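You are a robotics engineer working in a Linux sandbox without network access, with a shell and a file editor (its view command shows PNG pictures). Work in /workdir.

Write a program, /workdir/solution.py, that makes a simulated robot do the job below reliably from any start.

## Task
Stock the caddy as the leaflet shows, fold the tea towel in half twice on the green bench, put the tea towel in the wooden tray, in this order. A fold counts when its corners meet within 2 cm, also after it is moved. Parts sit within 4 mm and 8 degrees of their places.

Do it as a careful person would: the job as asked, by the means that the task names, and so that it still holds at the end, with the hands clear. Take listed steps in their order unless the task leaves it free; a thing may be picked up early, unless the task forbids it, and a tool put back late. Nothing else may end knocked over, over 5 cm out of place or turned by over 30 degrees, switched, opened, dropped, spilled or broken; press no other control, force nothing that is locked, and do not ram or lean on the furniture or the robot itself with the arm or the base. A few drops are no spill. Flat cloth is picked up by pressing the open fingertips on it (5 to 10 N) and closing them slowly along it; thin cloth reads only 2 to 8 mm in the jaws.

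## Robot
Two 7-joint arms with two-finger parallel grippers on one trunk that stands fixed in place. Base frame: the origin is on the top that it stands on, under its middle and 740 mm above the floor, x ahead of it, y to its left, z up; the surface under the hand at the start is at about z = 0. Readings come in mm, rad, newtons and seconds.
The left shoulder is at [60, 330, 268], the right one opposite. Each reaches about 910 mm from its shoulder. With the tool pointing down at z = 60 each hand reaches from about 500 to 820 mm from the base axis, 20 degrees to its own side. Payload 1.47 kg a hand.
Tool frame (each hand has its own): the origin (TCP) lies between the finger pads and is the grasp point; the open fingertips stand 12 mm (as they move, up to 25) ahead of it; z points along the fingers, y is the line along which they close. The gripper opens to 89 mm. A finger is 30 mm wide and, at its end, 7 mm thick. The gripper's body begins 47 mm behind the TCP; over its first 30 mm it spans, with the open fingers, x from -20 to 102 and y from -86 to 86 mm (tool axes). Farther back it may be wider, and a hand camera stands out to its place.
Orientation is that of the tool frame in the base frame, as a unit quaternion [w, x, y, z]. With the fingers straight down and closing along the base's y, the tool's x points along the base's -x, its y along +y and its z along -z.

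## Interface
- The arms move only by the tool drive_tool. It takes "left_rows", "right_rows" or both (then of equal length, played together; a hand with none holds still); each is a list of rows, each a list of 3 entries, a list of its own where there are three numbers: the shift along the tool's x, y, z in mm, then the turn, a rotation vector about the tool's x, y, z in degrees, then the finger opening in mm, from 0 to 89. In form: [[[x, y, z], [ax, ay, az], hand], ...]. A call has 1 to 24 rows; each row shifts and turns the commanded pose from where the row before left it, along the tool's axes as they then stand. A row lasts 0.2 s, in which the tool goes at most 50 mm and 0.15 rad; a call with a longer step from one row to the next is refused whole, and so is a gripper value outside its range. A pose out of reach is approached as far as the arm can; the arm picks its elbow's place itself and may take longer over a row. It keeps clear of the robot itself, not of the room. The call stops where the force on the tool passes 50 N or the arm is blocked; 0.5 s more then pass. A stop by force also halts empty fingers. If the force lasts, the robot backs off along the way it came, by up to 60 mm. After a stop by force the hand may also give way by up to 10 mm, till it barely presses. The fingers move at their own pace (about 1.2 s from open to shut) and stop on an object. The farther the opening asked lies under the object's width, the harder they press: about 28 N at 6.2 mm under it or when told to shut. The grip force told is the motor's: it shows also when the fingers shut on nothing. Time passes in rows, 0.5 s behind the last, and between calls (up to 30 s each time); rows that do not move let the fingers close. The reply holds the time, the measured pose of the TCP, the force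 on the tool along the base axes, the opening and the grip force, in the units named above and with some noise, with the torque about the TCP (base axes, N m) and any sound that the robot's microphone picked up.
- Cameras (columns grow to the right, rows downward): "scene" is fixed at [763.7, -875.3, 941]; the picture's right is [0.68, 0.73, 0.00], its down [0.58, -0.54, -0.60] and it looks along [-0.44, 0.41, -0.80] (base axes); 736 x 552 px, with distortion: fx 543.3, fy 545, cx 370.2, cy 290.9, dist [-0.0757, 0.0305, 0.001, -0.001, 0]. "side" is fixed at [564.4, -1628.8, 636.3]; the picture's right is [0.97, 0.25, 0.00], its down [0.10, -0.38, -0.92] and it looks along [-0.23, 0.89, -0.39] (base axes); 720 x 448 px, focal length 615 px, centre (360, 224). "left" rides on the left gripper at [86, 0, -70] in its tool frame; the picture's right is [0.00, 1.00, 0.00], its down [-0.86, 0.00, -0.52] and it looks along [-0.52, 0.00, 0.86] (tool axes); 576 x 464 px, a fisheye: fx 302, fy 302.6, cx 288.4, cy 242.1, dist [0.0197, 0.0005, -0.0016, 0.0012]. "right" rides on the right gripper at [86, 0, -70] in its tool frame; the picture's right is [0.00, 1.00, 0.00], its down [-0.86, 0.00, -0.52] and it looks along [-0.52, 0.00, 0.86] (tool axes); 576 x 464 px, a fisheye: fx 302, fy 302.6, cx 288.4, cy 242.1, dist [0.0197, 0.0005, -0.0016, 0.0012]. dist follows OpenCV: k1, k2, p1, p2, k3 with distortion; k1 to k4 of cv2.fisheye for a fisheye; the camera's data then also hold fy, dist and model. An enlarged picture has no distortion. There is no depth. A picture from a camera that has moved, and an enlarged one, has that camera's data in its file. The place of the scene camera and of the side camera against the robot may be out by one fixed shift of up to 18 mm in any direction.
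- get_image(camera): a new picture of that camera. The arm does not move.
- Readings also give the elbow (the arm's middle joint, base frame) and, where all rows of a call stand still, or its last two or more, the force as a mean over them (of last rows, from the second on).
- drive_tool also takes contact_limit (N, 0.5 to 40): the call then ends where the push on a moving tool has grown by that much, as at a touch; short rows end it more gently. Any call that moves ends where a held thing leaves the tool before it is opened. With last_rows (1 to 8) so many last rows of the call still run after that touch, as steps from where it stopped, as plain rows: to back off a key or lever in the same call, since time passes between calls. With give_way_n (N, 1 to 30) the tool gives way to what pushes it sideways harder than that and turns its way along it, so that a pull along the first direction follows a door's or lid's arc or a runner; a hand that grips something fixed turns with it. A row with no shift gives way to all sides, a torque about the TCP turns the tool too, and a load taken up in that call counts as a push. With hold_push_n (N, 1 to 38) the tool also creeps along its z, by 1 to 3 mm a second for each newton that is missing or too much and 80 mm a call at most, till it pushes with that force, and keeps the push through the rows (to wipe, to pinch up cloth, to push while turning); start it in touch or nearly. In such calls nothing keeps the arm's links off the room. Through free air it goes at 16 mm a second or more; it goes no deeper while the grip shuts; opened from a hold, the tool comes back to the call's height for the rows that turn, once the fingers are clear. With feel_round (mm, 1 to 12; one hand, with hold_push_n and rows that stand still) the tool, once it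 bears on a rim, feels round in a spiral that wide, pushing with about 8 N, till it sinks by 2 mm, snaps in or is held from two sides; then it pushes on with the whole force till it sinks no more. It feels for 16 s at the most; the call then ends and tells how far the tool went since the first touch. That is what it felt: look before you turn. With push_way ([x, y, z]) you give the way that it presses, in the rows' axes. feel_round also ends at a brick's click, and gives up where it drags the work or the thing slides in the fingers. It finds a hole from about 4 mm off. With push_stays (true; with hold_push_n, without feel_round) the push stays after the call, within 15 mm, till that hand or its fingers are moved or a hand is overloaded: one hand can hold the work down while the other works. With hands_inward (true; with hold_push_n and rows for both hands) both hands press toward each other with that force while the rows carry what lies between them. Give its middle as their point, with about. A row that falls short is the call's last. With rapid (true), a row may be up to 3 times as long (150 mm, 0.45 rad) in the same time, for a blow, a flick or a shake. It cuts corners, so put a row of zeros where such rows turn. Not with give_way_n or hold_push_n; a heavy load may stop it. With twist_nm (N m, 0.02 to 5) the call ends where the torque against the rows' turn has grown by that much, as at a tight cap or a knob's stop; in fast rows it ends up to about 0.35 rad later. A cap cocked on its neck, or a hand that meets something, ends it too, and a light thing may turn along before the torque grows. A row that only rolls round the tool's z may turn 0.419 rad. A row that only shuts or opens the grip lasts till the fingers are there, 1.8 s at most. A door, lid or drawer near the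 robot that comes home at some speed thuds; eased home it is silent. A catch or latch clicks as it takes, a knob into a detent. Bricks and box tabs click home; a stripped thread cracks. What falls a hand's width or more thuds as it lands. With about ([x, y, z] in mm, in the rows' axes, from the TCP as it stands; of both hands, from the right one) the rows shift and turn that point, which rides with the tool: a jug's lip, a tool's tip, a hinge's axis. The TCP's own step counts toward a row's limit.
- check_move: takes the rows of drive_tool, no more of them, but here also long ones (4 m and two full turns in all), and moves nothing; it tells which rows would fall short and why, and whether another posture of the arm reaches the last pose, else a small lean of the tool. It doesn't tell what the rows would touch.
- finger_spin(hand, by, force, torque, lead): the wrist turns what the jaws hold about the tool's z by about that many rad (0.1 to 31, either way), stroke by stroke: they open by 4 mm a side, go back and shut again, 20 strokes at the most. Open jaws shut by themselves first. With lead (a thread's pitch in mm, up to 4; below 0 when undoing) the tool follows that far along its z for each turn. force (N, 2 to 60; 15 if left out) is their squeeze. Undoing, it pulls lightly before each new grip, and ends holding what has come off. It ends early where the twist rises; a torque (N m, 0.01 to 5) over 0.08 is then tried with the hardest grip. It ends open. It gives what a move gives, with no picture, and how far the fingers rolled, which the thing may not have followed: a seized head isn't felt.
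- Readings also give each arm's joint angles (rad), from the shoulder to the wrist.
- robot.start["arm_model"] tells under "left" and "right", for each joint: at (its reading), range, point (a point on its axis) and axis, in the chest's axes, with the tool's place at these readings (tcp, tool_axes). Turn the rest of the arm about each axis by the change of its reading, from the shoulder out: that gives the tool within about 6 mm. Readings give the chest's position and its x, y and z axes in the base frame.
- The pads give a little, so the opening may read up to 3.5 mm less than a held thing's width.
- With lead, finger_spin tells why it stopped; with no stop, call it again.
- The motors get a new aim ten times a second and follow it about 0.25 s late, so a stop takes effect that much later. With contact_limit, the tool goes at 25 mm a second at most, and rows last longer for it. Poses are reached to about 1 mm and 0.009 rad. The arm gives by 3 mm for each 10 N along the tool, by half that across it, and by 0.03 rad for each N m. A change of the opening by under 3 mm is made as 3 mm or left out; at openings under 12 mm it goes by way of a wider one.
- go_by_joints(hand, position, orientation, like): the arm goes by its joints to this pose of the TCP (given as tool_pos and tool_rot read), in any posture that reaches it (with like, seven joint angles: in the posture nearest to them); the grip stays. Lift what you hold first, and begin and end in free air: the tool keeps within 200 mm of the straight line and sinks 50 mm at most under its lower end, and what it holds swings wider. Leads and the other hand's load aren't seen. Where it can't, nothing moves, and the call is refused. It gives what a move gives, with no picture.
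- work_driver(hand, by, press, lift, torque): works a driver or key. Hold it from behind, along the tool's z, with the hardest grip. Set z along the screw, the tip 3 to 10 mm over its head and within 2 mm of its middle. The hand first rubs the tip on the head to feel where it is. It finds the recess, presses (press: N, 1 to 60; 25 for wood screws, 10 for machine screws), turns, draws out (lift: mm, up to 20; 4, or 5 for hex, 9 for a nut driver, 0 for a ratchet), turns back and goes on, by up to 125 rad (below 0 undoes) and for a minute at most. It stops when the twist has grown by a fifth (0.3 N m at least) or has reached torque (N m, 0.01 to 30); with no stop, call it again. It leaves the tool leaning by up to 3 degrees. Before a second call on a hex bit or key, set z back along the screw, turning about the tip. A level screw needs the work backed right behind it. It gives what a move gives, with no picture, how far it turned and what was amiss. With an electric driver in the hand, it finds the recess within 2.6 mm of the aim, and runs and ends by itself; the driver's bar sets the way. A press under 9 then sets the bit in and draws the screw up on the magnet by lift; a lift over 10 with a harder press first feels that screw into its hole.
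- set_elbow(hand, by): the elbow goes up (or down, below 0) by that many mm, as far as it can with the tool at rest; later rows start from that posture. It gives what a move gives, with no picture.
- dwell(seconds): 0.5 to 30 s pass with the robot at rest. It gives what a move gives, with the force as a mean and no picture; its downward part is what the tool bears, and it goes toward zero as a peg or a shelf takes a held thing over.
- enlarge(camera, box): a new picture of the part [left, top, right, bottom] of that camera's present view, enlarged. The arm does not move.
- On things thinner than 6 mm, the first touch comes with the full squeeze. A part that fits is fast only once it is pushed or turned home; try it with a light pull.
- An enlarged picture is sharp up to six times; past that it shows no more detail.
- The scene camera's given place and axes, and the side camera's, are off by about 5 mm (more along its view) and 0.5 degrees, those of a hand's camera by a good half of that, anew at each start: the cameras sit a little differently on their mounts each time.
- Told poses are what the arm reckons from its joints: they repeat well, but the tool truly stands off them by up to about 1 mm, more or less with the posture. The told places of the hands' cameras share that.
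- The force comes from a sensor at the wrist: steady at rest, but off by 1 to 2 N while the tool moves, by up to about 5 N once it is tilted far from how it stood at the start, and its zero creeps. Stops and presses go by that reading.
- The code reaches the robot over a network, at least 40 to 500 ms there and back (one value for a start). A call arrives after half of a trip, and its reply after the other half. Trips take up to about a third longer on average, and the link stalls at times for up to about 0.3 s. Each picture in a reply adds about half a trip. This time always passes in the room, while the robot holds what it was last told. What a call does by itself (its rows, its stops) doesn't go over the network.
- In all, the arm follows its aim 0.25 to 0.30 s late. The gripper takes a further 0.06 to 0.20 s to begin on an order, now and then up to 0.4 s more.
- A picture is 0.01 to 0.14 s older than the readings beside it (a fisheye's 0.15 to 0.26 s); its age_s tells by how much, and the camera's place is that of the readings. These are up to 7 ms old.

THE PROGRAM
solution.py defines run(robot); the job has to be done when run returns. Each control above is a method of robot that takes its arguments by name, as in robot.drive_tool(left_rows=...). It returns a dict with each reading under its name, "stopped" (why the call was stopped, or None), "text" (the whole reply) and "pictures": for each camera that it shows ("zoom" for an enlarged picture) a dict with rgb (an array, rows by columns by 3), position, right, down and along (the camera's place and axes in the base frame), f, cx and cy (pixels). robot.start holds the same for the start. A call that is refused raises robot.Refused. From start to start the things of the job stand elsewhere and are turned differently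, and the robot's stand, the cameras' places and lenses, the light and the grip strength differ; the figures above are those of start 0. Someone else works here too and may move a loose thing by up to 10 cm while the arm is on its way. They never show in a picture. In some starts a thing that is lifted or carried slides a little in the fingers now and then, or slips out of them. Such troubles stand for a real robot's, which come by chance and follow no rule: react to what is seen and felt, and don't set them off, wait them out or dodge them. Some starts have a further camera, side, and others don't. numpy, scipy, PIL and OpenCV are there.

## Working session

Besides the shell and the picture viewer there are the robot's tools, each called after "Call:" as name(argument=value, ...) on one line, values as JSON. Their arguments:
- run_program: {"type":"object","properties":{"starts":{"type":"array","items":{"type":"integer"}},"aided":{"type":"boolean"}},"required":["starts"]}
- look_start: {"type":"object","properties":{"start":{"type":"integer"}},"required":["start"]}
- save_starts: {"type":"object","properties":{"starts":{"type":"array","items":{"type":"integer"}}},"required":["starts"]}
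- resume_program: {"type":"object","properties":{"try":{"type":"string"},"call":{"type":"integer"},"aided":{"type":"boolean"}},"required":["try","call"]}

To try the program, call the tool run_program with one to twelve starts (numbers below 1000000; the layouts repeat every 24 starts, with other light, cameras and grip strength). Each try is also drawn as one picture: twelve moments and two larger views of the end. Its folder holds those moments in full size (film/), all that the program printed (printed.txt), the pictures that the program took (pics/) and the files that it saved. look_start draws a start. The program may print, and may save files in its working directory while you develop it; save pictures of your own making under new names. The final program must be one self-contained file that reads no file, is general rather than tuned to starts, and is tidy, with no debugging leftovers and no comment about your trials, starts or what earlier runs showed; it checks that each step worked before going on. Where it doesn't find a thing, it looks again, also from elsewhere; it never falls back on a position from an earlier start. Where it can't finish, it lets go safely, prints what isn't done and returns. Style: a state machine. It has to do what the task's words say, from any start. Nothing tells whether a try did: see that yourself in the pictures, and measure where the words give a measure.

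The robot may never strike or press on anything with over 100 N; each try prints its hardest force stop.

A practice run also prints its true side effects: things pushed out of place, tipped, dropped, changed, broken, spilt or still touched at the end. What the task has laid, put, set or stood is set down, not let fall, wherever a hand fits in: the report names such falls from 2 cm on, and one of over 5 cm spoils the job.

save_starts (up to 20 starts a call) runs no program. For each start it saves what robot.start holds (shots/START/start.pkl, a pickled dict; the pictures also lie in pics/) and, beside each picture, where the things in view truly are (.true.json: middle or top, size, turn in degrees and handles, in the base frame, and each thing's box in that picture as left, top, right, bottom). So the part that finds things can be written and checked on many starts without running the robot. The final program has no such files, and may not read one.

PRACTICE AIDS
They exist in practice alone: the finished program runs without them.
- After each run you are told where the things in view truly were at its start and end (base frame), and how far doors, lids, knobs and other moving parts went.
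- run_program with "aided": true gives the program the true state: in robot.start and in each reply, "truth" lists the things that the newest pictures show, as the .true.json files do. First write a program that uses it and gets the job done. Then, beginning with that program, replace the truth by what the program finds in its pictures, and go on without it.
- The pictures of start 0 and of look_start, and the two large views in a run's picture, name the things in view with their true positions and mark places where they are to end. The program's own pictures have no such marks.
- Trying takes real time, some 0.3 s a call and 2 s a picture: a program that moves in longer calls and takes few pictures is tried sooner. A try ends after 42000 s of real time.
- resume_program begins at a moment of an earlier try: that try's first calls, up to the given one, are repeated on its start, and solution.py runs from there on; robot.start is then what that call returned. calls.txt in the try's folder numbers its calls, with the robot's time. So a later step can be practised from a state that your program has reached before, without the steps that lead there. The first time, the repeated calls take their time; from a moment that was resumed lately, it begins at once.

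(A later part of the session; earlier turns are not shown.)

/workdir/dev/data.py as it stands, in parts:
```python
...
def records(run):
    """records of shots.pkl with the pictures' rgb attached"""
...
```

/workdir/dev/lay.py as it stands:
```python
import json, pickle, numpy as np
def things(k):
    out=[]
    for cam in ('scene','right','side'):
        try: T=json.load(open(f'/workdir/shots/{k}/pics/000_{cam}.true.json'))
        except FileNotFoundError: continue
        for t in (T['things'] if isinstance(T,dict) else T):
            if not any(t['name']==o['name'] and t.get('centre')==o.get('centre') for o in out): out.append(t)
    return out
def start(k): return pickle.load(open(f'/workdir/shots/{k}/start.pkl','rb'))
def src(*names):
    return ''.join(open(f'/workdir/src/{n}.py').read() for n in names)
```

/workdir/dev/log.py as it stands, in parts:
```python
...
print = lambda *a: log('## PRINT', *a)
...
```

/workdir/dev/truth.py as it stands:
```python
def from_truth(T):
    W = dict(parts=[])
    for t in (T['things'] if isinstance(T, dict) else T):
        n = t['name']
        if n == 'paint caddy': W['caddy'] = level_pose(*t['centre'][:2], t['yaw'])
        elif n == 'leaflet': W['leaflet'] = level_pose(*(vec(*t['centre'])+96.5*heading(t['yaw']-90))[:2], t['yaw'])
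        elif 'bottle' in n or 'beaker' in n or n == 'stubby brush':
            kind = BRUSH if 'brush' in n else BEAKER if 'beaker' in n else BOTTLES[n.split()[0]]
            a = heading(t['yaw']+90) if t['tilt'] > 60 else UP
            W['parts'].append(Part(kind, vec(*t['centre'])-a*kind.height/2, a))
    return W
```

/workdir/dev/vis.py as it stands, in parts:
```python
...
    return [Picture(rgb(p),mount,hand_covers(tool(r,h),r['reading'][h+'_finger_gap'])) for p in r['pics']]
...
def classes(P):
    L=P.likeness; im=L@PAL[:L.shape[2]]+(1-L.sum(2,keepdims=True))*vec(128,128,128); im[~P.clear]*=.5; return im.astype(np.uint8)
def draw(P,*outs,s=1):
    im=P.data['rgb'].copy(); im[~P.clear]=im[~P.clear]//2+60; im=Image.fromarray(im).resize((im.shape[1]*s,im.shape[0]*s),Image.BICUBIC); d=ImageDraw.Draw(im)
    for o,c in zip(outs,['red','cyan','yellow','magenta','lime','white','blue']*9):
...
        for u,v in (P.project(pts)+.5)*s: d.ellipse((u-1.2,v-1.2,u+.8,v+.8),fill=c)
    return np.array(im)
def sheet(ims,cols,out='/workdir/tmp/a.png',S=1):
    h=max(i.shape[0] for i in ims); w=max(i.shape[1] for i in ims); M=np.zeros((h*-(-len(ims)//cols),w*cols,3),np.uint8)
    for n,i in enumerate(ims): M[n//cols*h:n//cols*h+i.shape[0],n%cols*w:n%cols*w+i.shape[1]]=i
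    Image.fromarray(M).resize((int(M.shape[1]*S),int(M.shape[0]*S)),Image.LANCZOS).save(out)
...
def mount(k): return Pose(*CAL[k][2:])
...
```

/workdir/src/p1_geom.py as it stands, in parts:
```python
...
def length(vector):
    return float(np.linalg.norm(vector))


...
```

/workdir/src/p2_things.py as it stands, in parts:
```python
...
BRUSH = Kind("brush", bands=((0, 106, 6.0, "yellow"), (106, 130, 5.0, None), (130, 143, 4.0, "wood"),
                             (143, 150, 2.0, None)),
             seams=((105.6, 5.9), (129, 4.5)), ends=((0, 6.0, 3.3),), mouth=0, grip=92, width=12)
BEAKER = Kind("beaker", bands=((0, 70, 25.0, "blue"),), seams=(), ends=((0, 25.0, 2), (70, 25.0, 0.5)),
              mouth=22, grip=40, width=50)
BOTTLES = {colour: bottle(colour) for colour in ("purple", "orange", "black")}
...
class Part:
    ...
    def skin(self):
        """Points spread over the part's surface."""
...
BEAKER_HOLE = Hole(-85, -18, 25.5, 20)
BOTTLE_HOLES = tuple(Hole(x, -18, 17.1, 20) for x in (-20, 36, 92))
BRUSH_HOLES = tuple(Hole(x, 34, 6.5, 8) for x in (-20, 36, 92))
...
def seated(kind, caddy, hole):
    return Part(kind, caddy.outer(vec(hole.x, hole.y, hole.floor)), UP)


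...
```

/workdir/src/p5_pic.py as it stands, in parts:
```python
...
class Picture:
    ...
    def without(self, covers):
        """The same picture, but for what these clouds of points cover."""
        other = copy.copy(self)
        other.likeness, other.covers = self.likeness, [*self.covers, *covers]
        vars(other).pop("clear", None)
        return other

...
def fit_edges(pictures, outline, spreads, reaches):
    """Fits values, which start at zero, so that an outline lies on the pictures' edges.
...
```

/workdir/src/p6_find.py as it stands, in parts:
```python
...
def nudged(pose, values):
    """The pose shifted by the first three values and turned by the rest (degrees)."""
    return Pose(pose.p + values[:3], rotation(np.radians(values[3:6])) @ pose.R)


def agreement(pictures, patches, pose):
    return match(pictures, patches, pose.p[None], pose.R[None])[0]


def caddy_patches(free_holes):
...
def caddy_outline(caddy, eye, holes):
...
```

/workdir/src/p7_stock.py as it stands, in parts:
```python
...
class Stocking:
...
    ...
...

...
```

```bash
cd /workdir && cat src/p6*.py
```

```text
# --------------------------------------------------------------------------------- finding things

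GOOD_FIT = 0.35                                 # on a scale from 0 to 1
RIGHT_SIDE = ((-200, -1100), (600, -100))       # what the right hand can reach of the bench


def joined(pieces):
    """Pieces of an outline, each as (points, tangents, facing), as one."""
    return [np.concatenate([np.broadcast_to(piece[i], piece[0].shape[:1 if i == 2 else 2]) for piece in pieces])
            for i in range(3)]


def straight(start, end, count, facing=True):
    return start + np.outer(np.linspace(0.06, 0.94, count), end - start), unit(end - start), facing


def polygon(corners, count):
    return [straight(start, end, count) for start, end in zip(corners, np.roll(corners, -1, 0))]


def nudged(pose, values):
    """The pose shifted by the first three values and turned by the rest (degrees)."""
    return Pose(pose.p + values[:3], rotation(np.radians(values[3:6])) @ pose.R)


def agreement(pictures, patches, pose):
    return match(pictures, patches, pose.p[None], pose.R[None])[0]


def caddy_patches(free_holes):
    top = grid(np.linspace(-0.48, 0.48, 13), (-0.45, 0.07, 0.45)) * CADDY_SIZE
    patches = [(("wood",), at_height(top, CADDY_TOP), UP)]
    for holes in (set(free_holes) - set(BRUSH_HOLES), set(free_holes) & set(BRUSH_HOLES)):
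        if holes:
            spots = [(hole.x, hole.y, CADDY_TOP) + 0.5 * hole.radius * circle(4) for hole in holes]
            patches.append((("dark wood",), np.vstack(spots), UP))
    return patches


def caddy_outline(caddy, eye, holes):
    corners = caddy.outer(at_height(CORNERS * CADDY_SIZE / 2, 0))
    pieces = []
    for start, end in zip(corners, np.roll(corners, -1, 0)):
        outward = unit(np.cross(end - start, UP)) @ (eye - start)
        pieces += [straight(start + CADDY_TOP * UP, end + CADDY_TOP * UP, 20, not -10 < outward < 25),
                   straight(start, end, 10, outward > 25)]
    for hole in holes:
        ring = circle(28) @ caddy.R.T
        pieces.append((mouth_of(caddy, hole) + hole.radius * ring, np.cross(UP, ring), True))
    return joined(pieces)


def fit_caddy(pictures, caddy, free_holes, reaches):
    """The caddy, fitted closer, and how well it then fits."""
    values, support = fit_edges(pictures, lambda values, picture: caddy_outline(
        nudged(caddy, values), picture.camera.p, free_holes), (5, 5, 1, 0.01, 0.01, 2), reaches)
    caddy = nudged(caddy, values)
    return caddy, support * agreement(pictures, caddy_patches(free_holes), caddy)


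def find_caddy(pictures, free_holes):
    caddy, _ = search(pictures, caddy_patches(free_holes), ORIGIN, RIGHT_SIDE, 12, 6)
    return fit_caddy(pictures, caddy, free_holes, (12, 8, 5, 3))


def calibrate(pictures, caddy):
    """Fits a hand camera's mount, and the caddy, to pictures taken from different sides."""
    def outline(values, picture):
        points, tangents, facing = caddy_outline(nudged(caddy, values), picture.camera.p, HOLES)
        return picture.camera.outer(nudged(ORIGIN, values[6:]).inner(picture.camera.inner(points))), tangents, facing

    values, support = fit_edges(pictures, outline, (10, 10, 0.01, 0.01, 0.01, 4, 3, 3, 3, 0.3, 0.3, 0.3),
                                (12, 8, 5, 3, 2, 1.5))
    return nudged(caddy, values), nudged(ORIGIN, values[6:]), support


def part_outline(part, eye):
    kind, axis = part.kind, part.axis
    outward = eye - part.foot - ((eye - part.foot) @ axis) * axis
    front, distance = unit(outward + 1e-9), length(outward)
    side = np.cross(axis, front)
    ring = circle(40) @ np.array([front, side, axis])
    tangents, pieces = np.cross(axis, ring), []
    for start, end, radius, colour in kind.bands:
        cosine = min(radius / distance, 1)
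        for sign in (-1, 1):
            offset = radius * (cosine * front + sign * np.sqrt(1 - cosine ** 2) * side)
            pieces.append(straight(part.at(start + 1) + offset, part.at(end - 3) + offset, int((end - start) / 3),
                                   cosine < 0.6 and colour not in (None, "wood")))
    for where, radius in kind.seams:
        points = part.at(where) + radius * ring
        pieces.append((points, tangents, (ring * unit(eye - points)).sum(1) > 0.15))
    for where, radius, rounding in kind.ends:
        sign = 1 if where else -1
        cores = part.at(where - sign * rounding) + (radius - rounding) * ring
        normals = unit(np.cross(tangents, eye - cores))
        normals *= np.sign(normals @ axis * sign)[:, None]
        pieces.append((cores + rounding * normals, tangents, (normals * ring).sum(1) > 0))
    top = part.at(kind.height)
    pieces.append((top + kind.mouth * ring, tangents, kind.mouth > 0 and unit(eye - top) @ axis > 0.3))
    return joined(pieces)


def fit_part(pictures, part, reaches, shift, rise, tilt, veer):
    """Fits a part to the pictures' edges; the spreads are level and upright, in mm and degrees."""
    def moved(values):
        axis = rotation(np.radians(values[3:])) @ part.axis
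        return Part(part.kind, part.middle + values[:3] - axis * part.kind.height / 2, axis)

    values, support = fit_edges(pictures, lambda values, picture: part_outline(moved(values), picture.camera.p),
                                (shift, shift, rise, tilt, tilt, veer), reaches)
    return moved(values), support


def part_patches(kind):
    """A part's colours, in a frame that lies in its foot and has z along it."""
    ring, patches = circle(8), {}
    for start, end, radius, colour in kind.bands:
        for where in np.linspace(start + 3, end - 3, 2 + int((end - start) / 25)):
            patches.setdefault(colour, []).append((where * UP + radius * ring, ring))
        if start == 0 or end == kind.height:
            patches[colour].append((bool(start) * end * UP + 0.7 * radius * ring, 0 * ring + (UP if start else -UP)))
    if kind.mouth:
        patches[kind.colour].append((kind.height * UP + kind.mouth * ring, 0 * ring + UP))
    return [((colour,), *map(np.vstack, zip(*pieces))) for colour, pieces in patches.items() if colour]


def refit(pictures, part, reaches):
    """A part that stands or lies somewhere, fitted closer, and how well it then fits (0 to 1)."""
    rise, tilt = (0.7, 0.3) if part.lean < 5 else (5, 3)
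    part, support = fit_part(pictures, part, reaches, 4, rise, tilt, 5)
    return part, support * agreement(pictures, part_patches(part.kind), part.frame)


def find_part(pictures, kind, caddy):
    """The best match for a part that stands or lies on the bench, the brush rest or the caddy."""
    top = caddy_skin(caddy)[:, :2]
    bases = [(0, RIGHT_SIDE), (CADDY_TOP, (top.min(0), top.max(0)))] + [(REST_TOP, RIGHT_SIDE)] * (kind is BRUSH)
    found = []
    for height, area in bases:
        postures = [(Pose((height + kind.radius) * UP, rotation(np.radians((0, 90, 0)))), 12)]
        for posture, turn in postures + [(ORIGIN.raised(height), 360)] * (kind is not BRUSH):
            pose, _ = search(pictures, part_patches(kind), posture, area, 7, turn)
            found.append(refit(pictures, Part(kind, pose.p, pose.R[:, 2]), (6, 5, 4, 3, 2)))
    return max(found, key=lambda fit: fit[1])


def fit_load(pictures, tool, load):
    """Where a part sits in the fingers, in which it may have slid or swung, and how well it fits."""
    trials = [Pose(rotation(np.radians((0, swung, 0))) @ (load.foot - slid * load.axis) + (shifted, 0, 0),
                   rotation(np.radians((0, swung, 0))) @ load.frame.R)
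              for slid, shifted, swung in itertools.product(range(-9, 25, 3), range(-12, 13, 3), range(-24, 25, 3))]
    scores = match(pictures[:1], part_patches(load.kind), tool.outer([trial.p for trial in trials]),
                   tool.R @ np.array([trial.R for trial in trials]))
    starts = [load] + [Part(load.kind, trials[i].p, trials[i].R[:, 2]) for i in np.argsort(-scores)[:4]]
    fits = [fit_part(pictures[-1:], start.carried_by(tool), (5, 4, 3, 2, 1, 0.7), 4, 4, 3, 3) for start in starts]
    part, support = max(fits, key=lambda fit: fit[1])
    return part.relative_to(tool), support


def on_plan(points):
    """Points of the caddy's top, as they are drawn on the leaflet, in the leaflet's frame."""
    return SHEET.outer(at_height(PLAN_MIDDLE + PLAN_SCALE * np.asarray(points)[:, :2], 0))


def leaflet_patches():
    def ring(hole, radius):
        return on_plan((hole.x, hole.y, 0) + radius * circle(6))

    front, along = SHEET.R[:, 2], np.linspace(-205, 205, 12)
    return [(("blue",), ring(BEAKER_HOLE, 15), front),
            (("wood", "dark wood"), on_plan(grid(np.linspace(-110, 110, 6), (-47, 12, 47))), front),
            (("white",), SHEET.outer(at_height(grid(along, (5, 18, 145)), 0)), front),
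            (("green", "wood", "dark wood"), at_height(grid(along, [-12]), 0), UP)]


def leaflet_outline(leaflet):
    page = SHEET.outer(at_height((CORNERS + (0, 1)) * SHEET_SIZE / 2, 0))
    return joined(polygon(leaflet.outer(page), 25) + polygon(leaflet.outer(on_plan(CORNERS * CADDY_SIZE / 2)), 15))


def fit_leaflet(pictures, leaflet, reaches):
    values, support = fit_edges(pictures, lambda values, _: leaflet_outline(nudged(leaflet, values)),
                                (8, 8, 1, 0.01, 0.01, 3), reaches)
    leaflet = nudged(leaflet, values)
    return leaflet, support * agreement(pictures, leaflet_patches(), leaflet)


def find_leaflet(pictures):
    leaflet, _ = search(pictures, leaflet_patches(), ORIGIN, RIGHT_SIDE, 6, 4)
    return fit_leaflet(pictures, leaflet, (15, 10, 6, 4, 3))


def read_plan(picture, leaflet):
    """The bottles in the order of their holes, as the leaflet's plan shows them; None if unclear."""
    shares = {}
    for hole, colour in itertools.product(BOTTLE_HOLES, BOTTLES):
        cells = picture.cells(leaflet.outer(on_plan((hole.x, hole.y, 0) + 14.5 * circle(40))))
        shares[hole, colour] = (picture.shows((colour,), cells) * picture.clear[cells]).mean()
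    orders = sorted((sum(shares[pair] for pair in zip(BOTTLE_HOLES, order)), order)
                    for order in itertools.permutations(BOTTLES))
    return [BOTTLES[colour] for colour in orders[-1][1]] if orders[-1][0] > orders[-2][0] + 0.15 else None
```

```bash
cd /workdir && cat src/p7*.py src/p9*.py
```

```text
# --------------------------------------------------------------------------- stocking the caddy

HAND = "right"
LEFT_AT_REST = Pose(vec(540, 90, 270), hanging(180))
HOME = Pose(vec(370, -690, 340), hanging(0, 4, 0))
HOME_JOINTS = (0.42, 0.65, -1.7, 1.6, 0.51, 1.67, -1.28)        # the elbow is swung forward
TURNED_LOOKOUTS = [Pose(vec(210, -690, 320), hanging(180)), Pose(vec(290, -760, 300), hanging(-90))]
LOOKOUTS = [HOME, *[Pose(vec(x, y, 330), hanging(side)) for x, y, side in (
    (390, -540, 0), (300, -820, 0), (220, -680, 0), (460, -720, 0), (380, -340, 0), (290, -760, -90))]]
SHIFTS_AT_THE_RIM = (0, 0, 0.9, -0.9, 0, 1.7, -1.7, 0)          # along the camera's line of sight


class Stocking:
    """The states of stocking the caddy. Each state returns the next one, and the last None."""

    def __init__(self, arms, eyes, kinematics):
        self.arms, self.eyes, self.kinematics = arms, eyes, kinematics
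        self.caddy = self.leaflet = None
        self.plan = {}          # the kind of part for each hole, in the leaflet's order of steps
        self.filled = []        # holes that have their part
        self.loose = []         # parts that are not in the caddy
        self.snags = []         # points at which the fingers met something unforeseen
        self.part = self.hole = self.foot = self.grasp = self.load = self.way = None
        self.width, self.misses = 0.0, 0

    # ---- what is known of the bench

    @property
    def free_holes(self):
        return [hole for hole in HOLES if hole not in self.filled]

    def parts(self, but=None):
        stocked = [seated(self.plan[hole], self.caddy, hole) for hole in self.filled]
        return stocked + [part for part in self.loose if part is not but]

    def obstacles(self, but=None):
        fixed = [caddy_skin(self.caddy), leaflet_skin(self.leaflet)] if self.leaflet else [np.zeros((0, 3))]
        return np.vstack(fixed + self.snags + [part.skin() for part in self.parts(but)])

    def unhidden(self, views, part):
        """The views without what stands in front of this part."""
        def in_front(view):
            return [other.skin() for other in self.parts()
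                    if 12 < length(other.middle - part.middle)
                    and length((other.middle - view.camera.p)[:2]) < length((part.middle - view.camera.p)[:2])
                    and other.lean < 30]

        return [view.without(in_front(view)) for view in views]

    def is_stocked(self, views, hole):
        wanted = seated(self.plan[hole].beyond(hole.depth + 2), self.caddy, hole)
        views = self.unhidden(views, wanted)
        part, support = fit_part(views, wanted, (5, 4, 3, 2), 1.5, 2, 1.5, 0.01)
        fit = support * agreement(views, part_patches(part.kind), part.frame)
        return fit > GOOD_FIT * (0.6 if hole in self.filled else 1.3) and length(part.foot - wanted.foot) < 5

    def take_stock(self, views):
        """Finds the caddy and all parts anew; tells the names of those that the views don't show."""
        bare = [view.without([part.skin() for part in self.parts()]) for view in views]
        caddy, fit = fit_caddy(bare, self.caddy, self.free_holes, (6, 4, 3, 2))
        if fit < GOOD_FIT:
            caddy, fit = find_caddy(views, self.free_holes)
        if fit < GOOD_FIT:
            return ["caddy"]
        self.caddy = caddy
        filled = [hole for hole in self.plan if self.is_stocked(views, hole)]
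        wanted, loose = [kind for hole, kind in self.plan.items() if hole not in filled], []
        for known in self.loose:
            part, fit = refit(self.unhidden(views, known), known, (5, 4, 3, 2))
            if fit > GOOD_FIT and part.kind in wanted:
                wanted.remove(part.kind)
                loose.append(part)
        for kind in list(wanted) if len(views) > 1 else ():
            twins = [part for part in loose + [seated(self.plan[h], caddy, h) for h in filled] if part.kind is kind]
            part, fit = find_part([view.without([twin.skin() for twin in twins]) for view in views], kind, caddy)
            if fit > GOOD_FIT:
                wanted.remove(kind)
                loose.append(part)
        if not wanted:
            self.filled, self.loose = filled, loose
        return [kind.name for kind in wanted]

    def free_spots(self, part):
        """Places on the open bench where this part would be out of the way."""
        spots = at_height(grid(np.arange(240, 470, 25), np.arange(-940, -540, 25)), 0)
        room = np.linalg.norm(spots[:, None, :2] - self.obstacles()[:, :2], axis=2).min(1)
        merit = np.minimum(room, 130) - 0.05 * np.linalg.norm(spots - part.foot, axis=1)
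        return [spots[i] for i in np.argsort(-merit)[:3] if room[i] > 70]

    # ---- moves

    def travel(self, goal, load=None):
        """Goes to a pose by a free way, if there is one, and opens an empty hand on the way."""
        found = route(self.kinematics, self.arms.joints(HAND), self.arms.pose(HAND), goal,
                      self.arms.opening[HAND], self.obstacles(self.part if load else None), load)
        if found:
            late = np.arange(len(found[0])) >= len(found[0]) // 2
            self.arms.follow({HAND: found[0]}, None if load else np.where(late, 89, self.arms.opening[HAND]))
        return bool(found)

    def go_home(self):
        if self.travel(HOME):
            self.arms.take_posture(HAND, HOME_JOINTS)

    def look_round(self, lookouts):
        """Yields the views gathered so far, from one lookout after the other."""
        views = []
        for pose in lookouts:
            if self.travel(pose):
                if pose is HOME:
                    self.arms.take_posture(HAND, HOME_JOINTS)
                views.append(self.eyes.look())
                yield views

    def holds_part(self):
        return self.load is not None and abs(self.arms.gap(HAND) - self.width) < 4

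    def check_hold(self):
        if not self.holds_part():
            raise Trouble(f"the {self.part.kind.name} is not in the fingers")

    def look_at_load(self, also=()):
        """Measures how the part sits in the fingers; gives the pictures, which also show points."""
        view, tool = self.eyes.look(), self.arms.pose(HAND)
        pictures = [view, self.eyes.zoom(view, np.vstack([self.load.carried_by(tool).skin(), *also]))]
        load, fit = fit_load(pictures, tool, self.load)
        self.check_hold()
        if fit < GOOD_FIT:
            raise Trouble(f"the {load.kind.name} can't be made out in the fingers")
        self.load = load
        return [picture.without([part.skin() for part in [load.carried_by(tool), *self.parts(self.part)]])
                for picture in pictures]

    def let_go(self):
        self.arms.grip(HAND, self.width + 8)
        self.load = None
        self.arms.move(HAND, *way_off(self.arms.pose(HAND))[1:], step=20)

    def take_on(self, errands, hole):
        """Plans the best of these errands, each a part and the point for its foot, if one works."""
        choice = choose_grasp(self.kinematics, self.arms.joints(HAND), self.arms.pose(HAND),
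                              [(part, foot, self.obstacles(part)) for part, foot in errands])
        if choice:
            self.part, self.foot, self.grasp, self.way = choice
            self.hole, self.misses, self.width = hole, 0, grip_width(self.part.relative_to(self.grasp))
        return bool(choice)

    # ---- states

    def get_bearings(self):
        """Finds the leaflet and the caddy, on which the camera's mount is measured as well."""
        self.arms.move("left", LEFT_AT_REST)
        self.eyes.mount = ORIGIN
        for views in self.look_round(TURNED_LOOKOUTS + LOOKOUTS):
            if len(views) > len(TURNED_LOOKOUTS):
                caddy, mount, fit = calibrate(views, find_caddy(views, HOLES)[0])
                views = [Picture(view.data, mount, view.covers) for view in views]
                leaflet, leaflet_fit = find_leaflet(views)
                if min(fit, leaflet_fit) > GOOD_FIT:
                    self.caddy, self.leaflet, self.eyes.mount = caddy, leaflet, mount
                    return self.read_leaflet
        raise Trouble("the caddy or the leaflet is not to be seen")

    def read_leaflet(self):
        plan = self.leaflet.outer(on_plan(CORNERS * CADDY_SIZE / 2))
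        for views in self.look_round([Pose(vec(360, plan[:, 1].mean() + aside, 320), hanging(0, 8, 0))
                                      for aside in (0, -80, 80)]):
            close = self.eyes.zoom(views[-1], plan)
            bottles = read_plan(close, fit_leaflet([close], self.leaflet, (6, 4, 2))[0])
            if bottles:
                self.plan = {**dict.fromkeys(BRUSH_HOLES[::-1], BRUSH), BEAKER_HOLE: BEAKER,
                             **dict(zip(BOTTLE_HOLES, bottles))}
                return self.survey
        raise Trouble("the plan on the leaflet can't be read")

    def survey(self):
        missing = ["way to a lookout"]
        for views in self.look_round(LOOKOUTS):
            missing = self.take_stock(views)
            if not missing:
                return self.choose if self.free_holes else None
        raise Trouble("not found: " + ", ".join(missing))

    def choose(self):
        """Plans the next part's way into the caddy; failing that, makes room for it."""
        self.go_home()
        kind = next(kind for hole, kind in self.plan.items() if hole not in self.filled)
        parts = [part for part in self.loose if part.kind is kind]
        for hole in [hole for hole in self.plan if self.plan[hole] is kind and hole not in self.filled]:
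            if self.take_on([(part, seated(kind, self.caddy, hole).foot) for part in parts], hole):
                return self.approach

        def distance(other):
            return distance_to_line(other.skin(), parts[0].foot, parts[0].at(kind.height + 100))

        near = [other for other in self.loose if other.kind not in (kind, BRUSH) and distance(other) < 100]
        for other in sorted(near, key=distance) + parts * (kind is not BRUSH):
            if self.take_on([(other, spot) for spot in self.free_spots(other)], None):
                return self.approach
        self.snags = []
        raise Trouble(f"there is no way to bring the {kind.name} into the caddy")

    def approach(self):
        """Goes over the part and makes sure where it is."""
        self.arms.follow({HAND: self.way}, self.width + JAW_PLAY)
        view = self.eyes.look()
        part, support = fit_part([self.eyes.zoom(view, self.part.skin())], self.part, (6, 5, 3, 2, 1), 4, 3, 2, 3)
        if support * agreement([view], part_patches(part.kind), part.frame) < GOOD_FIT:
            raise Trouble(f"the {part.kind.name} is no longer where it was seen")
        turn = rotation(swing(self.part.axis, part.axis)) if part.lean > 3 else np.eye(3)
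        self.grasp = Pose(part.middle + turn @ (self.grasp.p - self.part.middle), turn @ self.grasp.R)
        self.loose = [part if other is self.part else other for other in self.loose]
        self.part = part
        return self.pick

    def pick(self):
        self.arms.move(HAND, over(self.grasp, APPROACH - 15), step=15)
        if self.arms.feel(HAND, self.grasp, 5, 6) > 5:
            opening = self.arms.gap(HAND)
            self.snags.append(self.arms.pose(HAND).outer([(0, side * (opening / 2 + 4), fingertip(opening))
                                                          for side in (-1, 1)]))
            raise Trouble(f"the fingers met something on their way to the {self.part.kind.name}")
        self.arms.grip(HAND, self.width - 7)
        self.load = self.part.relative_to(self.grasp)
        self.check_hold()
        self.arms.move(HAND, lifted(self.grasp, self.load), step=15)
        self.look_at_load()
        return self.carry

    def carry(self):
        obstacles = self.obstacles(self.part)
        way = way_to_land(self.kinematics, self.arms.joints(HAND), self.arms.pose(HAND), self.load,
                          landings(self.load, self.foot, obstacles), obstacles)
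        if way is None:
            raise Trouble(f"there is no way to set the {self.part.kind.name} down as it is held")
        self.arms.follow({HAND: way})
        return self.line_up if self.hole else self.set_aside

    def set_aside(self):
        self.look_at_load()
        landing = standing(self.load, self.foot, self.arms.pose(HAND).R)
        self.arms.move(HAND, landing.raised(50), landing.raised(20), step=10)
        self.arms.feel(HAND, landing.raised(-2), 2, 4)
        self.loose = [Part(part.kind, self.foot, UP) if part is self.part else part for part in self.loose]
        self.let_go()
        return self.survey

    def line_up(self):
        """Sees the part and its hole in the same pictures, and brings the one over the other."""
        pictures = self.look_at_load([mouth_of(self.caddy, self.hole) + self.hole.radius * circle(8)])
        caddy, fit = fit_caddy(pictures, self.caddy, self.free_holes, (6, 4, 3, 2, 1))
        if fit < GOOD_FIT:
            raise Trouble("the caddy is no longer where it was seen")
        self.caddy, self.foot = caddy, seated(self.part.kind, caddy, self.hole).foot
        here = self.arms.pose(HAND)
        held, landing = self.load.carried_by(here), standing(self.load, self.foot, here.R)
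        if held.lean > 6:
            self.arms.move(HAND, here.raised(20))
            return self.carry
        if held.lean > 2:
            self.arms.move(HAND, above(landing, self.load), step=5)
            return self.line_up
        self.arms.move(HAND, landing.raised(self.hole.depth + 5), step=5)
        return self.insert

    def insert(self):
        """Lowers the part into its hole, gently at the rim; from there it goes back up."""
        here, depth = self.arms.pose(HAND), self.hole.depth
        sight = heading(angle_of(self.foot - here.outer(vec(86, 0, -70))))
        landing = standing(self.load, self.foot + SHIFTS_AT_THE_RIM[self.misses] * sight, here.R)
        way = stepped([here, landing.raised(depth + 2.5), landing.raised(depth - 8)], 1.0)
        self.arms.play({HAND: way}, contact_limit=3)
        left = length(self.arms.pose(HAND).p - landing.p)
        if left < depth - 4.5 and self.holds_part():
            left = self.arms.feel(HAND, self.arms.pose(HAND).raised(-left), 3, 7)
        self.check_hold()
        if left < 8:
            return self.release
        self.arms.move(HAND, above(self.arms.pose(HAND), self.load), step=5)
        self.misses += 1
        if self.misses == len(SHIFTS_AT_THE_RIM):
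            raise Trouble(f"the {self.part.kind.name} does not go into its hole")
        return self.line_up

    def release(self):
        self.loose = [part for part in self.loose if part is not self.part]
        self.filled.append(self.hole)
        self.snags = []
        self.let_go()
        return self.survey

    def recover(self):
        """Puts a part that is still held back where it was, and gets the hand clear."""
        here = self.arms.pose(HAND)
        if self.holds_part():
            self.arms.move(HAND, here.raised(max(0.0, 70 - self.load.carried_by(here).foot[2])), step=15)
            back = self.travel(lifted(self.grasp, self.load), self.load)
            self.arms.feel(HAND, self.grasp if back else self.arms.pose(HAND).raised(-200), 3, 5)
            self.let_go()
        elif here.p[2] < 200:
            if self.load:
                self.arms.grip(HAND, self.width + 8)
            self.arms.move(HAND, over(here, 200 - here.p[2]), step=20)
        self.load = None
        return self.survey if self.plan else self.get_bearings


# ------------------------------------------------------------------------------------- the job

def work_through(state, recover, robot, patience):
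    """Runs a state machine to its end; tells whether it got there before its patience ran out."""
    for _ in range(40 * patience):
        try:
            state = state()
        except (Trouble, robot.Refused) as trouble:
            print(f"{state.__name__}: {trouble}")
            patience -= 1
            if patience < -1:
                break
            state = recover
        else:
            if state is None:
                return True
            if patience < 0:
                break
    return False


def run(robot):
    arms = Arms(robot)
    eyes = Eyes(robot, arms)
    stocking = Stocking(arms, eyes, Kinematics(robot.start, HAND))
    if not work_through(stocking.get_bearings, stocking.recover, robot, 12):
        print("Not done: the caddy is not stocked, and the tea towel is neither folded nor in the tray.")
```

```bash
cd /workdir && cat tmp/v8.py dev/vis.py dev/data.py && cat dev/base2.py dev/exp6.py dev/exp7.py
```

```text
exec(open('/workdir/dev/vis.py').read())
np.set_printoptions(suppress=True,precision=2,linewidth=200)
for k in map(int,sys.argv[1:]):
    R=records(RUNS[k]); m=mount(k); S=Stocking(None,None,None); F=[pics(R[i],m)[0] for i in (0,1,3)]
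    S.caddy,f=find_caddy(F,HOLES); S.leaflet,f2=find_leaflet(F); S.plan={**dict.fromkeys(BRUSH_HOLES[::-1], BRUSH), BEAKER_HOLE: BEAKER, **dict(zip(BOTTLE_HOLES, BOTTLES.values()))}
    t=time.time(); print(k,'%.2f %.2f'%(f,f2),S.take_stock(F),'%.1f'%(time.time()-t))
    for r in R[3:]:
        if r['tag']=='home':
            V=pics(r,m)[:1]; t=time.time(); T=from_truth(r['truth']); c=T['caddy']
            truth=''.join('X' if any(length(p.middle-seated(kd,c,h).middle)<6 for p in T['parts']) else '.' for h,kd in S.plan.items())
            S.filled=[h for h,x in zip(S.plan,truth) if x=='X']; S.caddy=c; S.loose=[p for p in T['parts'] if min(length(p.middle-seated(kd,c,h).middle) for h,kd in S.plan.items())>6]
            fits=[]
            for h in S.plan:
                w=seated(S.plan[h].beyond(h.depth+2),c,h); U=S.unhidden(V,w); p,s=fit_part(U,w,(5,4,3,2),1.5,2,1.5,.01); fits.append('%.2f/%.1f'%(s*agreement(U,part_patches(p.kind),p.frame),length(p.foot-w.foot)))
            print('  ',truth,*fits,'| %.2f'%fit_caddy([V[0].without([p.skin() for p in S.parts()])],c,S.free_holes,(6,4,3,2))[1],np.array([refit(S.unhidden(V,p),p,(5,4,3,2))[1] for p in S.loose]),S.take_stock(V),'%.1fs'%(time.time()-t))
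        if r['tag']=='held':
            load=Part(kind_of(r['kind']),r['lfoot'],r['laxis']); t=time.time(); l,s=fit_load(pics(r,m),tool(r),load); print('      held',r['kind'],l.foot-load.foot,'%.1f %.2f %.1fs'%(angle_between(l.axis,load.axis),s,time.time()-t))
import sys, time; sys.path.insert(0,'/workdir/dev')
from lay import *; from data import *
exec(''.join(open(f).read() for f in sorted(glob.glob('/workdir/src/p[0-8]*.py')))); exec(open('/workdir/dev/truth.py').read())
from PIL import ImageDraw
def tool(r,h='right'):
    w,x,y,z=r['reading'][h+'_tool_rot']; return Pose(vec(*r['reading'][h+'_tool_pos']),Rotation.from_quat([x,y,z,w]).as_matrix())
def pics(r,mount=ORIGIN,h='right'):
    return [Picture(rgb(p),mount,hand_covers(tool(r,h),r['reading'][h+'_finger_gap'])) for p in r['pics']]
PAL=np.array([(0,160,0),(255,255,255),(20,20,20),(200,140,80),(110,60,20),(255,230,0),(255,120,0),(220,0,40),(150,0,220),(0,130,255)],float)
def classes(P):
    L=P.likeness; im=L@PAL[:L.shape[2]]+(1-L.sum(2,keepdims=True))*vec(128,128,128); im[~P.clear]*=.5; return im.astype(np.uint8)
def draw(P,*outs,s=1):
    im=P.data['rgb'].copy(); im[~P.clear]=im[~P.clear]//2+60; im=Image.fromarray(im).resize((im.shape[1]*s,im.shape[0]*s),Image.BICUBIC); d=ImageDraw.Draw(im)
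    for o,c in zip(outs,['red','cyan','yellow','magenta','lime','white','blue']*9):
        pts=o[0][o[2]] if isinstance(o,(tuple,list)) else o
        for u,v in (P.project(pts)+.5)*s: d.ellipse((u-1.2,v-1.2,u+.8,v+.8),fill=c)
    return np.array(im)
def sheet(ims,cols,out='/workdir/tmp/a.png',S=1):
    h=max(i.shape[0] for i in ims); w=max(i.shape[1] for i in ims); M=np.zeros((h*-(-len(ims)//cols),w*cols,3),np.uint8)
    for n,i in enumerate(ims): M[n//cols*h:n//cols*h+i.shape[0],n%cols*w:n%cols*w+i.shape[1]]=i
    Image.fromarray(M).resize((int(M.shape[1]*S),int(M.shape[0]*S)),Image.LANCZOS).save(out)
CAL=pickle.load(open('/workdir/tmp/cal.pkl','rb')) if os.path.exists('/workdir/tmp/cal.pkl') else {}
def mount(k): return Pose(*CAL[k][2:])
def kind_of(n): return BRUSH if n=='brush' else BEAKER if n=='beaker' else BOTTLES[n.split()[0]]
import pickle, glob, os, json, numpy as np
from PIL import Image
def records(run):
    """records of shots.pkl with the pictures' rgb attached"""
    R = pickle.load(open(run+'/shots.pkl','rb'))
    files = [f for f in sorted(glob.glob(run+'/pics/*.png')) if not os.path.basename(f).startswith('000') and ('right' in os.path.basename(f) or 'zoom' in f)]
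    i = 0
    for r in R:
        for p in r['pics']:
            j = json.load(open(files[i].replace('.png','.json'))); assert np.allclose(j['position'], p['position']) and abs(j['f']-p['f']) < .1, files[i]
            p['file'] = files[i]; i += 1
    return R
def rgb(p):
    if 'rgb' not in p: p['rgb'] = np.array(Image.open(p['file']).convert('RGB'))
    return p
RUNS = {int(r.split('start')[1]): r for r in glob.glob('/workdir/runs/018_*')}
import numpy as np, cv2
from scipy.spatial.transform import Rotation as Rot
BOTH = ('left', 'right')
def V(*a): return np.array(a, float)
def quat_to_mat(q): return Rot.from_quat([q[1], q[2], q[3], q[0]]).as_matrix()
def down(yaw=0.0): return Rot.from_euler('z', yaw, degrees=True).as_matrix() @ np.diag([-1., 1., -1.])
def lean(az, t): return Rot.from_rotvec(np.radians(t)*np.array([-np.sin(np.radians(az)), np.cos(np.radians(az)), 0])).as_matrix()
def dirv(a): return V(np.cos(np.radians(a)), np.sin(np.radians(a)), 0)
def ext(g): return np.sqrt(55**2-(g/2-8.2)**2)-30
def tip(p, R, g): return (V(*p)-R[:, 2]*ext(g), R, g)
def log(*a):
    with open('log.txt', 'a') as f: print(*a, file=f)
def project(pic, P):
    P = np.atleast_2d(np.array(P, float)) - np.array(pic['position'])
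    c = P @ np.array([pic['right'], pic['down'], pic['along']]).T
    fy = pic.get('fy', pic['f']); m = pic.get('model')
    if m == 'fisheye':
        r = np.hypot(c[:, 0], c[:, 1]); t = np.arctan2(r, c[:, 2]); k = pic['dist']
        s = t*(1+k[0]*t**2+k[1]*t**4+k[2]*t**6+k[3]*t**8)/np.maximum(r, 1e-9)
        x, y = c[:, 0]*s, c[:, 1]*s
    else:
        x, y = c[:, 0]/c[:, 2], c[:, 1]/c[:, 2]
        if m == 'radial':
            k1, k2, p1, p2, k3 = pic['dist']; r2 = x*x+y*y; g = 1+k1*r2+k2*r2**2+k3*r2**3
            x, y = x*g+2*p1*x*y+p2*(r2+2*x*x), y*g+p1*(r2+2*y*y)+2*p2*x*y
    return np.c_[pic['f']*x+pic['cx'], fy*y+pic['cy']]
class B:
    def __init__(s, robot):
        s.r = robot; s.last = robot.start
        s.gap = {h: min(89., robot.start[h+'_finger_gap']) for h in BOTH}
        s.pics = {}
    def pose(s, h): return V(*s.last[h+'_tool_pos']), quat_to_mat(s.last[h+'_tool_rot'])
    def go(s, ways, step=40., ang=0.13, gstep=99, tag='', start=None, **kw):
        """ways: list of {hand: (p,R,gap)}"""
        hs = list(ways[0]); cur = {h: start[h] if start else (*s.pose(h), s.gap[h]) for h in hs}; rows = {h: [] for h in hs}
        for w in ways:
            n = int(max([1]+[np.ceil(max(np.linalg.norm(w[h][0]-cur[h][0])/step, Rot.from_matrix(cur[h][1].T@w[h][1]).magnitude()/ang, abs(w[h][2]-cur[h][2])/gstep)) for h in hs]))
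            for h in hs:
                p0, R0, g0 = cur[h]; p1, R1, g1 = w[h]; rv = Rot.from_matrix(R0.T@R1).as_rotvec()
                for i in range(n):
                    Ri = R0 @ Rot.from_rotvec(rv*i/n).as_matrix()
                    rows[h].append([(Ri.T@(p1-p0)/n).tolist(), np.degrees(rv/n).tolist(), float(g0+(g1-g0)*(i+1)/n if gstep < 99 else g1)])
                cur[h] = w[h]; s.gap[h] = g1
        N = len(rows[hs[0]]); k = int(np.ceil(N/np.ceil(N/24)))
        for i in range(0, N, k):
            s.last = s.r.drive_tool(**{h+'_rows': rows[h][i:i+k] for h in hs}, **kw)
            if s.last['stopped']: break
        r = s.last
        log(tag, r['clock'], r['stopped'], *[f"{h[0]}: err {(s.pose(h)[0]-cur[h][0]).round(1).tolist()} {np.degrees(Rot.from_matrix(s.pose(h)[1].T@cur[h][1]).magnitude()):.1f}deg F{r[h+'_wrist_force']} gap {r[h+'_finger_gap']}({r[h+'_finger_force']})" for h in hs])
        log('      ', *[f"{h[0]} {r[h+'_tool_pos']} q{r[h+'_joint angles']}" for h in hs])
        if r['stopped'] and 'blocked' in r['stopped']: raise RuntimeError(r['stopped'])
        return r
    def elbow(s, h, by=150):
        s.last = s.r.set_elbow(hand=h, by=by); log('elbow', s.last['clock'], s.last['stopped'], s.last[h+'_joint angles'], s.last[h+'_tool_pos'])
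    def shift(s, d, hs=BOTH, gap=None, **kw):
        return s.go([{h: (s.pose(h)[0]+V(*d), s.pose(h)[1], s.gap[h] if gap is None else gap) for h in hs}], **kw)
    def zoom(s, cam, P, half):
        if cam not in s.pics: s.pics[cam] = s.r.start.get('pictures', {}).get(cam) or s.r.get_image(camera=cam)['pictures'][cam]
        pic = s.pics[cam]; u, v = project(pic, P)[0]; h, w = pic['rgb'].shape[:2]; hv = half*h/w
        u = np.clip(u, half, w-half); v = np.clip(v, hv, h-hv)
        return s.r.enlarge(camera=cam, box=[int(u-half), int(v-hv), int(u+half), int(v+hv)])
    def corners(s, tag, r=None):
        r = r or s.r.get_image(camera='scene')
        for t in r['truth']['things'] if isinstance(r['truth'], dict) else r['truth']:
            if t['name'] == 'tea towel':
                c = np.array(t['own_corners']); d = np.linalg.norm(c[:, None]-c[None], axis=2)
                log('##', tag, c.astype(int).tolist(), 'd01 %.0f d23 %.0f max %.0f' % (d[0, 1], d[2, 3], d.max()), 'top', t['top_z'], 'open', t['lies_open'], 'mid', t['centre'])
                return c
IDS = {(384.7, -72.2, 345.2): 0, (459.4, -56.3, 230.6): 1, (454.8, -86.5, 271.0): 2, (455.0, -85.5, 288.8): 3, (462.4, -22.4, 311.7): 4, (462.9, -5.9, 307.7): 5, (387.0, -60.1, 293.4): 6, (390.0, -34.9, 312.4): 7, (462.8, -18.5, 276.0): 8, (461.7, -29.6, 340.3): 9, (388.5, -48.7, 296.2): 10, (463.3, -8.0, 352.5): 11, (454.8, -85.1, 288.8): 12, (461.8, -26.7, 299.6): 13, (454.3, -89.9, 270.9): 14, (389.9, -36.6, 279.3): 15, (458.0, -69.3, 231.5): 16, (389.5, -41.6, 303.5): 17, (491.8, -80.0, 231.0): 18, (462.8, -6.6, 269.2): 19, (518.0, -4.3, 277.6): 20, (462.8, -7.0, 345.6): 21, (388.4, -52.2, 322.3): 22, (389.7, -41.6, 280.7): 23, (456.2, -79.1, 282.1): 24, (389.3, -44.1, 312.6): 25, (506.5, -12.8, 284.2): 26,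 (389.1, -43.9, 308.2): 27}
def start_id(robot):
    p = np.array(robot.start["left_tool_pos"])
    return IDS[min(IDS, key=lambda k: np.abs(p-k).sum())]
DRY = False
UP = 14 if DRY else 0
HALF = 135
def W(c, a, z, g, tl=0, tr=0):
    n = dirv(a+90); c = V(c[0], c[1], z+UP)
    return {'left': tip(c+HALF*n, lean(a+180, tl)@down(a+270), g), 'right': tip(c-HALF*n, lean(a+180, tr)@down(a+270), g)}
def push(n): return {} if DRY else dict(hold_push_n=n)
def joints(b, h, p, R, like):
    b.last = b.r.go_by_joints(hand=h, position=p.tolist(), orientation=np.roll(Rot.from_matrix(R).as_quat(), 1).tolist(), like=like)
    log('## joints', b.last['clock'], b.last['stopped'], b.last[h+'_joint angles'], b.last[h+'_tool_pos'])
def fold1(b, x):
    g = 50; C0 = (306.5, -303); a0 = -1.0
    b.go([{'right': (V(300,-650,300), down(60), g), 'left': (V(460,-80,250), down(60), g)}, {'right': (V(340,-550,220), down(180), g), 'left': (V(400,-120,200), down(180), g)}, W((340,-303),a0,110,g)], tag='over')
    joints(b, 'right', *W((340,-303),a0,110,g)['right'][:2], [0.42,-0.6,-0.8,2.78,-0.55,0.93,-1.48])
    b.go([W(C0,a0,40,g), W(C0,a0,10,g)], tag='over')
    b.go([W(C0,a0,1,g)], step=5, tag='touch')
    b.go([W(C0,a0,1,g)]*3+[W(C0,a0,1,q) for q in np.linspace(g,0,9)[1:]]+[W(C0,a0,1,0)]*2, start=W(C0,a0,1,g), **push(8), tag='## pinch1')
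    b.shift((0,0,14), step=7)
    y0 = -243
    b.go([W((315,-303),a0,55,0), W((360,-298),-2,105,0), W((430,-275),-16,133,0), W((470,-230),-34,133,0,4,0), W((480,-185),-52,133,0,10,8), W((455,-150),-70,133,0,16,18), W((395,-170),-86,133,0,22,26), W((x,y0-5),-90,131,0,22,28)], step=22, ang=.08, tag='hang')
    b.go([W((x,y0),-90,122,0,22,28), W((x,y0+62),-90,70,0,20,22), W((x,y0+120),-90,12,0,16,16)], step=12, tag='laid')
    b.go([W((x,y0+120),-90,12,24,16,16)], gstep=8)
    b.go([W((x,y0+138),-90,70,24,16,16), W((x+60,y0+130),-90,110,24,8,8)])
    b.go([{'left': (V(520,230,220), down(190), 24)}])
def face(x, y, z, g, T):
    """(x, z): the outer fingertip"""
    u = V(np.cos(np.radians(T)), 0, -np.sin(np.radians(T)))
    return {'right': tip(V(x, y, z+2*UP)-u*g/2, lean(0, T)@down(90), g)}
def look(b, tag):
    return b.corners(tag, b.r.get_image(camera='right'))
def grasp(b, xo, y, T, G, tag):
    b.go([face(xo+16,y,110,G,10), face(xo+16,y,50,G,T)], tag='edge'); look(b, tag+'0')
    b.go([face(xo+8,y,-30,G,T)], step=25)
    b.go([face(xo-22,y,-30,G,T)], step=7)
    b.go([face(xo-20,y,-10,G,T), face(xo-20,y,6,G,T)], step=6); b.r.get_image(camera='right')
    b.go([face(xo-20,y,6,G*f,T) for f in np.linspace(1,0,8)[1:]]+[face(xo-20,y,6,0,T)]*2, tag='## '+tag)
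    look(b, tag); b.zoom('side', (xo-25,y,10), 40)
def fold2(b, c, v):
    xo = c[:2,0].mean(); y = c[:2,1].mean()+68; T = v['T']
    grasp(b, xo, y, T, 72, 'gripA')
    b.go([face(xo+15,y,35,0,30), face(610,y,75,0,14), face(650,y,98,0,5)], step=16, tag='pull')
    c = b.corners('pulled', b.zoom('side', (520,y,40), 90))
    if DRY: c = V([660,-240,120],[660,-240,120],[350,-240,0],[350,-240,0])
    xp = 650+max(0, 364-c[2:,0].mean())
    b.go([face(xp,y,98,0,5)], step=10)
    c2 = look(b, 'pulled2')
    if not DRY: c = c2
    xB = c[2:,0].mean(); y2 = y+c[2:,1].mean()-c[:2,1].mean(); xl = xB+v['d']; Z = v['Z']; E = v['E']
    b.go([face(615,y,Z-18,0,0), face(545,y,Z,0,-6), face(480,y2,Z-25,0,-10)], step=18, tag='top')
    b.corners('top', b.zoom('side', (480,y,60), 75)); b.r.get_image(camera='right')
    b.go([face(xl+v['m'],y2,75,0,E), face(xl+10,y2,30,0,E), face(xl,y2,12,0,E)], step=12, tag='laid2')
    b.corners('laid2', b.zoom('side', (450,y,25), 60)); b.r.get_image(camera='right')
    R = lean(0,E)@down(90); p = face(xl,y2,12,0,E)['right'][0]-2*R[:,2]*0
    b.go([{'right': (p, R, 16)}], gstep=8)
    b.go([{'right': (p-R[:,2]*40+V(-8,0,0), R, 16)}], step=10)
    b.go([face(440,y2,130,60,0)])
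def transfer(b, c, v):
    xo = c[:,0].mean()+177; y = c[:,1].mean()+68
    grasp(b, xo, y, v['T'], 82, 'gripF')
    b.go([face(xo-30,y,50,0,30), face(470,y,125,0,15), face(420,y,180,0,5), face(390,y+20,200,0,0)], step=18, tag='lifted')
    b.go([face(300,-20,200,0,8), face(240,10,190,0,15)], step=20, tag='## hang')
    b.corners('hang', b.zoom('side', (240,10,110), 75)); b.r.get_image(camera='right')
    x0 = v['x0']
    b.go([face(x0,10,162,0,18), face(x0+78,10,95,0,22), face(385,10,22,0,22)], step=12, tag='in')
    b.corners('in', b.zoom('scene', (320,10,20), 60))
    p, R, _ = face(385,10,22,0,22)['right']
    b.go([{'right': (p, R, 22)}], gstep=8)
    b.go([{'right': (p-R[:,2]*45+V(5,0,0), R, 22)}], step=10)
    b.go([face(400,10,200,22,0)])
    b.corners('tray', b.zoom('scene', (320,10,20), 60)); b.r.get_image(camera='right')
def run(robot):
    b = B(robot)
    D = dict(T=42, d=26, Z=165, E=-15, x0=232, x=362, m=36)
    v = dict(D, **{2: {}, 8: dict(Z=150, m=48), 14: dict(x0=222, x=356), 4: dict(Z=178, m=22)}[start_id(robot)]); log('## variant', v)
    fold1(b, v['x'])
    c = b.corners('fold1', b.zoom('side', (354,-180,0), 110))
    if DRY: c = V([545,-240,0],[545,-240,0],[182,-240,0],[182,-240,0])
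    fold2(b, c, v)
    c = b.corners('fold2', b.zoom('side', (450,-200,0), 55)); b.r.get_image(camera='right')
    if DRY: c = V(*[[364,-240,0]]*4)
    if np.ptp(c[:,:2], axis=0).max() < 45: transfer(b, c, v)
def grasp(b, xo, y, T, G, tag, zc=12):
    xt = max(xo-21, 526)
    b.go([face(xo+16,y,110,G,10), face(xo+16,y,50,G,T), face(xo+8,y,-22,G,T)], step=30, tag='edge')
    b.go([face(xt,y,-24,G,T), face(xt,y,-8,G,T), face(xt,y,zc,G,T)], step=7)
    b.go([face(xt,y,zc,G*f,T) for f in np.linspace(1,0,8)[1:]]+[face(xt,y,zc,0,T)]*2, tag='## '+tag)
    b.corners(tag, b.zoom('side', (xo-25,y,10), 40))
def transfer(b, c, v):
    xo = c[:,0].mean()+177; y = c[:,1].mean()+v['off']; yt = 10-68+v['off']
    grasp(b, xo, y, 42, 82, 'gripF')
    b.go([face(xo-30,y,55,0,30), face(470,y,125,0,15), face(420,y,180,0,5), face(390,y+20,200,0,0), face(300,yt-30,200,0,8), face(235,yt,195,0,12)], step=20, tag='## hang')
    b.corners('hang', b.zoom('side', (240,10,110), 75))
    x0 = v['x0']; T = v['T']; xe, ze = v['end']
    b.go([face(x0,yt,170,0,14), face(x0+70,yt,112,0,22), face(xe-25,yt,ze+15,0,T), face(xe,yt,ze,0,T)], step=12, tag='## in')
    b.corners('in', b.zoom('scene', (320,10,20), 60))
    p, R, _ = face(xe,yt,ze,0,T)['right']
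    b.go([{'right': (p, R, 22)}], gstep=8)
    b.go([{'right': (p-R[:,2]*45+V(5,0,0), R, 22)}], step=10)
    b.go([face(400,10,200,22,0)])
    b.corners('tray', b.zoom('scene', (320,10,20), 60))
def run(robot):
    b = B(robot); v = VARIANT; log('## variant', v)
    c = b.corners('fold2')
    if DRY: c = V(*[[364,-240,0]]*4)
    transfer(b, c, v)
```

```bash
cd /workdir && cat > tmp/v9.py <<'E'
exec(open('/workdir/dev/vis.py').read())
np.set_printoptions(suppress=True,precision=2,linewidth=200)
ims=[]
plan={**dict.fromkeys(BRUSH_HOLES[::-1], BRUSH), BEAKER_HOLE: BEAKER, **dict(zip(BOTTLE_HOLES, BOTTLES.values()))}
for k in map(int,sys.argv[1:]):
    R=records(RUNS[k]); m=mount(k); S=Stocking(None,None,None); S.plan=plan
    for r in R[3:]:
        if r['tag']=='home':
            V=pics(r,m)[:1]; T=from_truth(r['truth']); c=T['caddy']
            truth=''.join('X' if any(length(p.middle-seated(kd,c,h).middle)<6 for p in T['parts']) else '.' for h,kd in S.plan.items())
            S.filled=[h for h,x in zip(S.plan,truth) if x=='X']; S.caddy=c; S.loose=[p for p in T['parts'] if min(length(p.middle-seated(kd,c,h).middle) for h,kd in S.plan.items())>6]
            B=[V[0].without([p.skin() for p in S.parts()])]
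            values, support = fit_edges(B, lambda values, picture: caddy_outline(nudged(c, values), picture.camera.p, S.free_holes), (5, 5, 1, 0.01, 0.01, 2), (6,4,3,2))
            c2=nudged(c,values)
            print(k,truth,values[[0,1,2,5]],'%.2f'%support,['%.2f'%agreement(B,[p],c2) for p in caddy_patches(S.free_holes)])
            last=B[0],c2,S.free_holes
    ims+=[draw(last[0],caddy_outline(last[1],last[0].camera.p,last[2])),classes(last[0])]
sheet(ims,2)
E
python3 tmp/v9.py 4 15
```

```text
4 ....... [ 0.18  0.27 -0.98  0.42] 1.00 ['0.84', '0.81', '0.18']
4 ....... [ 0.76 -0.58 -0.77  0.29] 0.94 ['0.82', '0.79', '0.09']
4 .X..... [ 0.67 -0.26 -0.6   0.34] 0.93 ['0.82', '0.81', '0.12']
4 .XX.... [ 1.11  0.11 -1.22  0.33] 0.92 ['0.82', '0.82', '0.01']
4 .XX.... [ 1.35  0.05 -0.92 -0.04] 0.88 ['0.79', '0.84', '0.01']
4 .XX.... [ 0.63  0.25 -0.67 -0.02] 0.87 ['0.77', '0.83', '0.01']
4 .XX.... [ 1.39 -0.17 -0.49 -0.04] 0.83 ['0.73', '0.58', '0.01']
4 .XX.... [ 2.13 -0.1  -0.44 -0.14] 0.81 ['0.73', '0.15', '0.25']
15 ....... [-0.93 -1.23 -0.71 -0.05] 0.98 ['0.83', '0.93', '0.39']
15 X...... [-0.29 -0.94 -0.19 -0.03] 0.99 ['0.82', '0.91', '0.42']
15 X...... [-0.36 -0.81 -0.16 -0.04] 0.93 ['0.80', '0.91', '0.15']
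15 X.X.... [-0.57 -0.78  0.15 -0.05] 0.91 ['0.79', '0.91', '0.01']
15 X.X.... [-1.1  -0.6   0.39  0.01] 0.89 ['0.78', '0.92', '0.01']
15 X.X.... [ 0.11 -0.56  0.15  0.07] 0.90 ['0.68', '0.90', '0.01']
15 X.X.X.. [ 0.38 -1.75  0.62  0.09] 0.87 ['0.59', '0.89', '0.01']
15 X.X.XX. [ 0.38 -1.43  0.5   0.07] 0.94 ['0.54', '0.90', '0.01']
15 X.X.XX. [-0.23 -0.49  0.23  0.12] 0.87 ['0.52', '0.92', '0.02']
```

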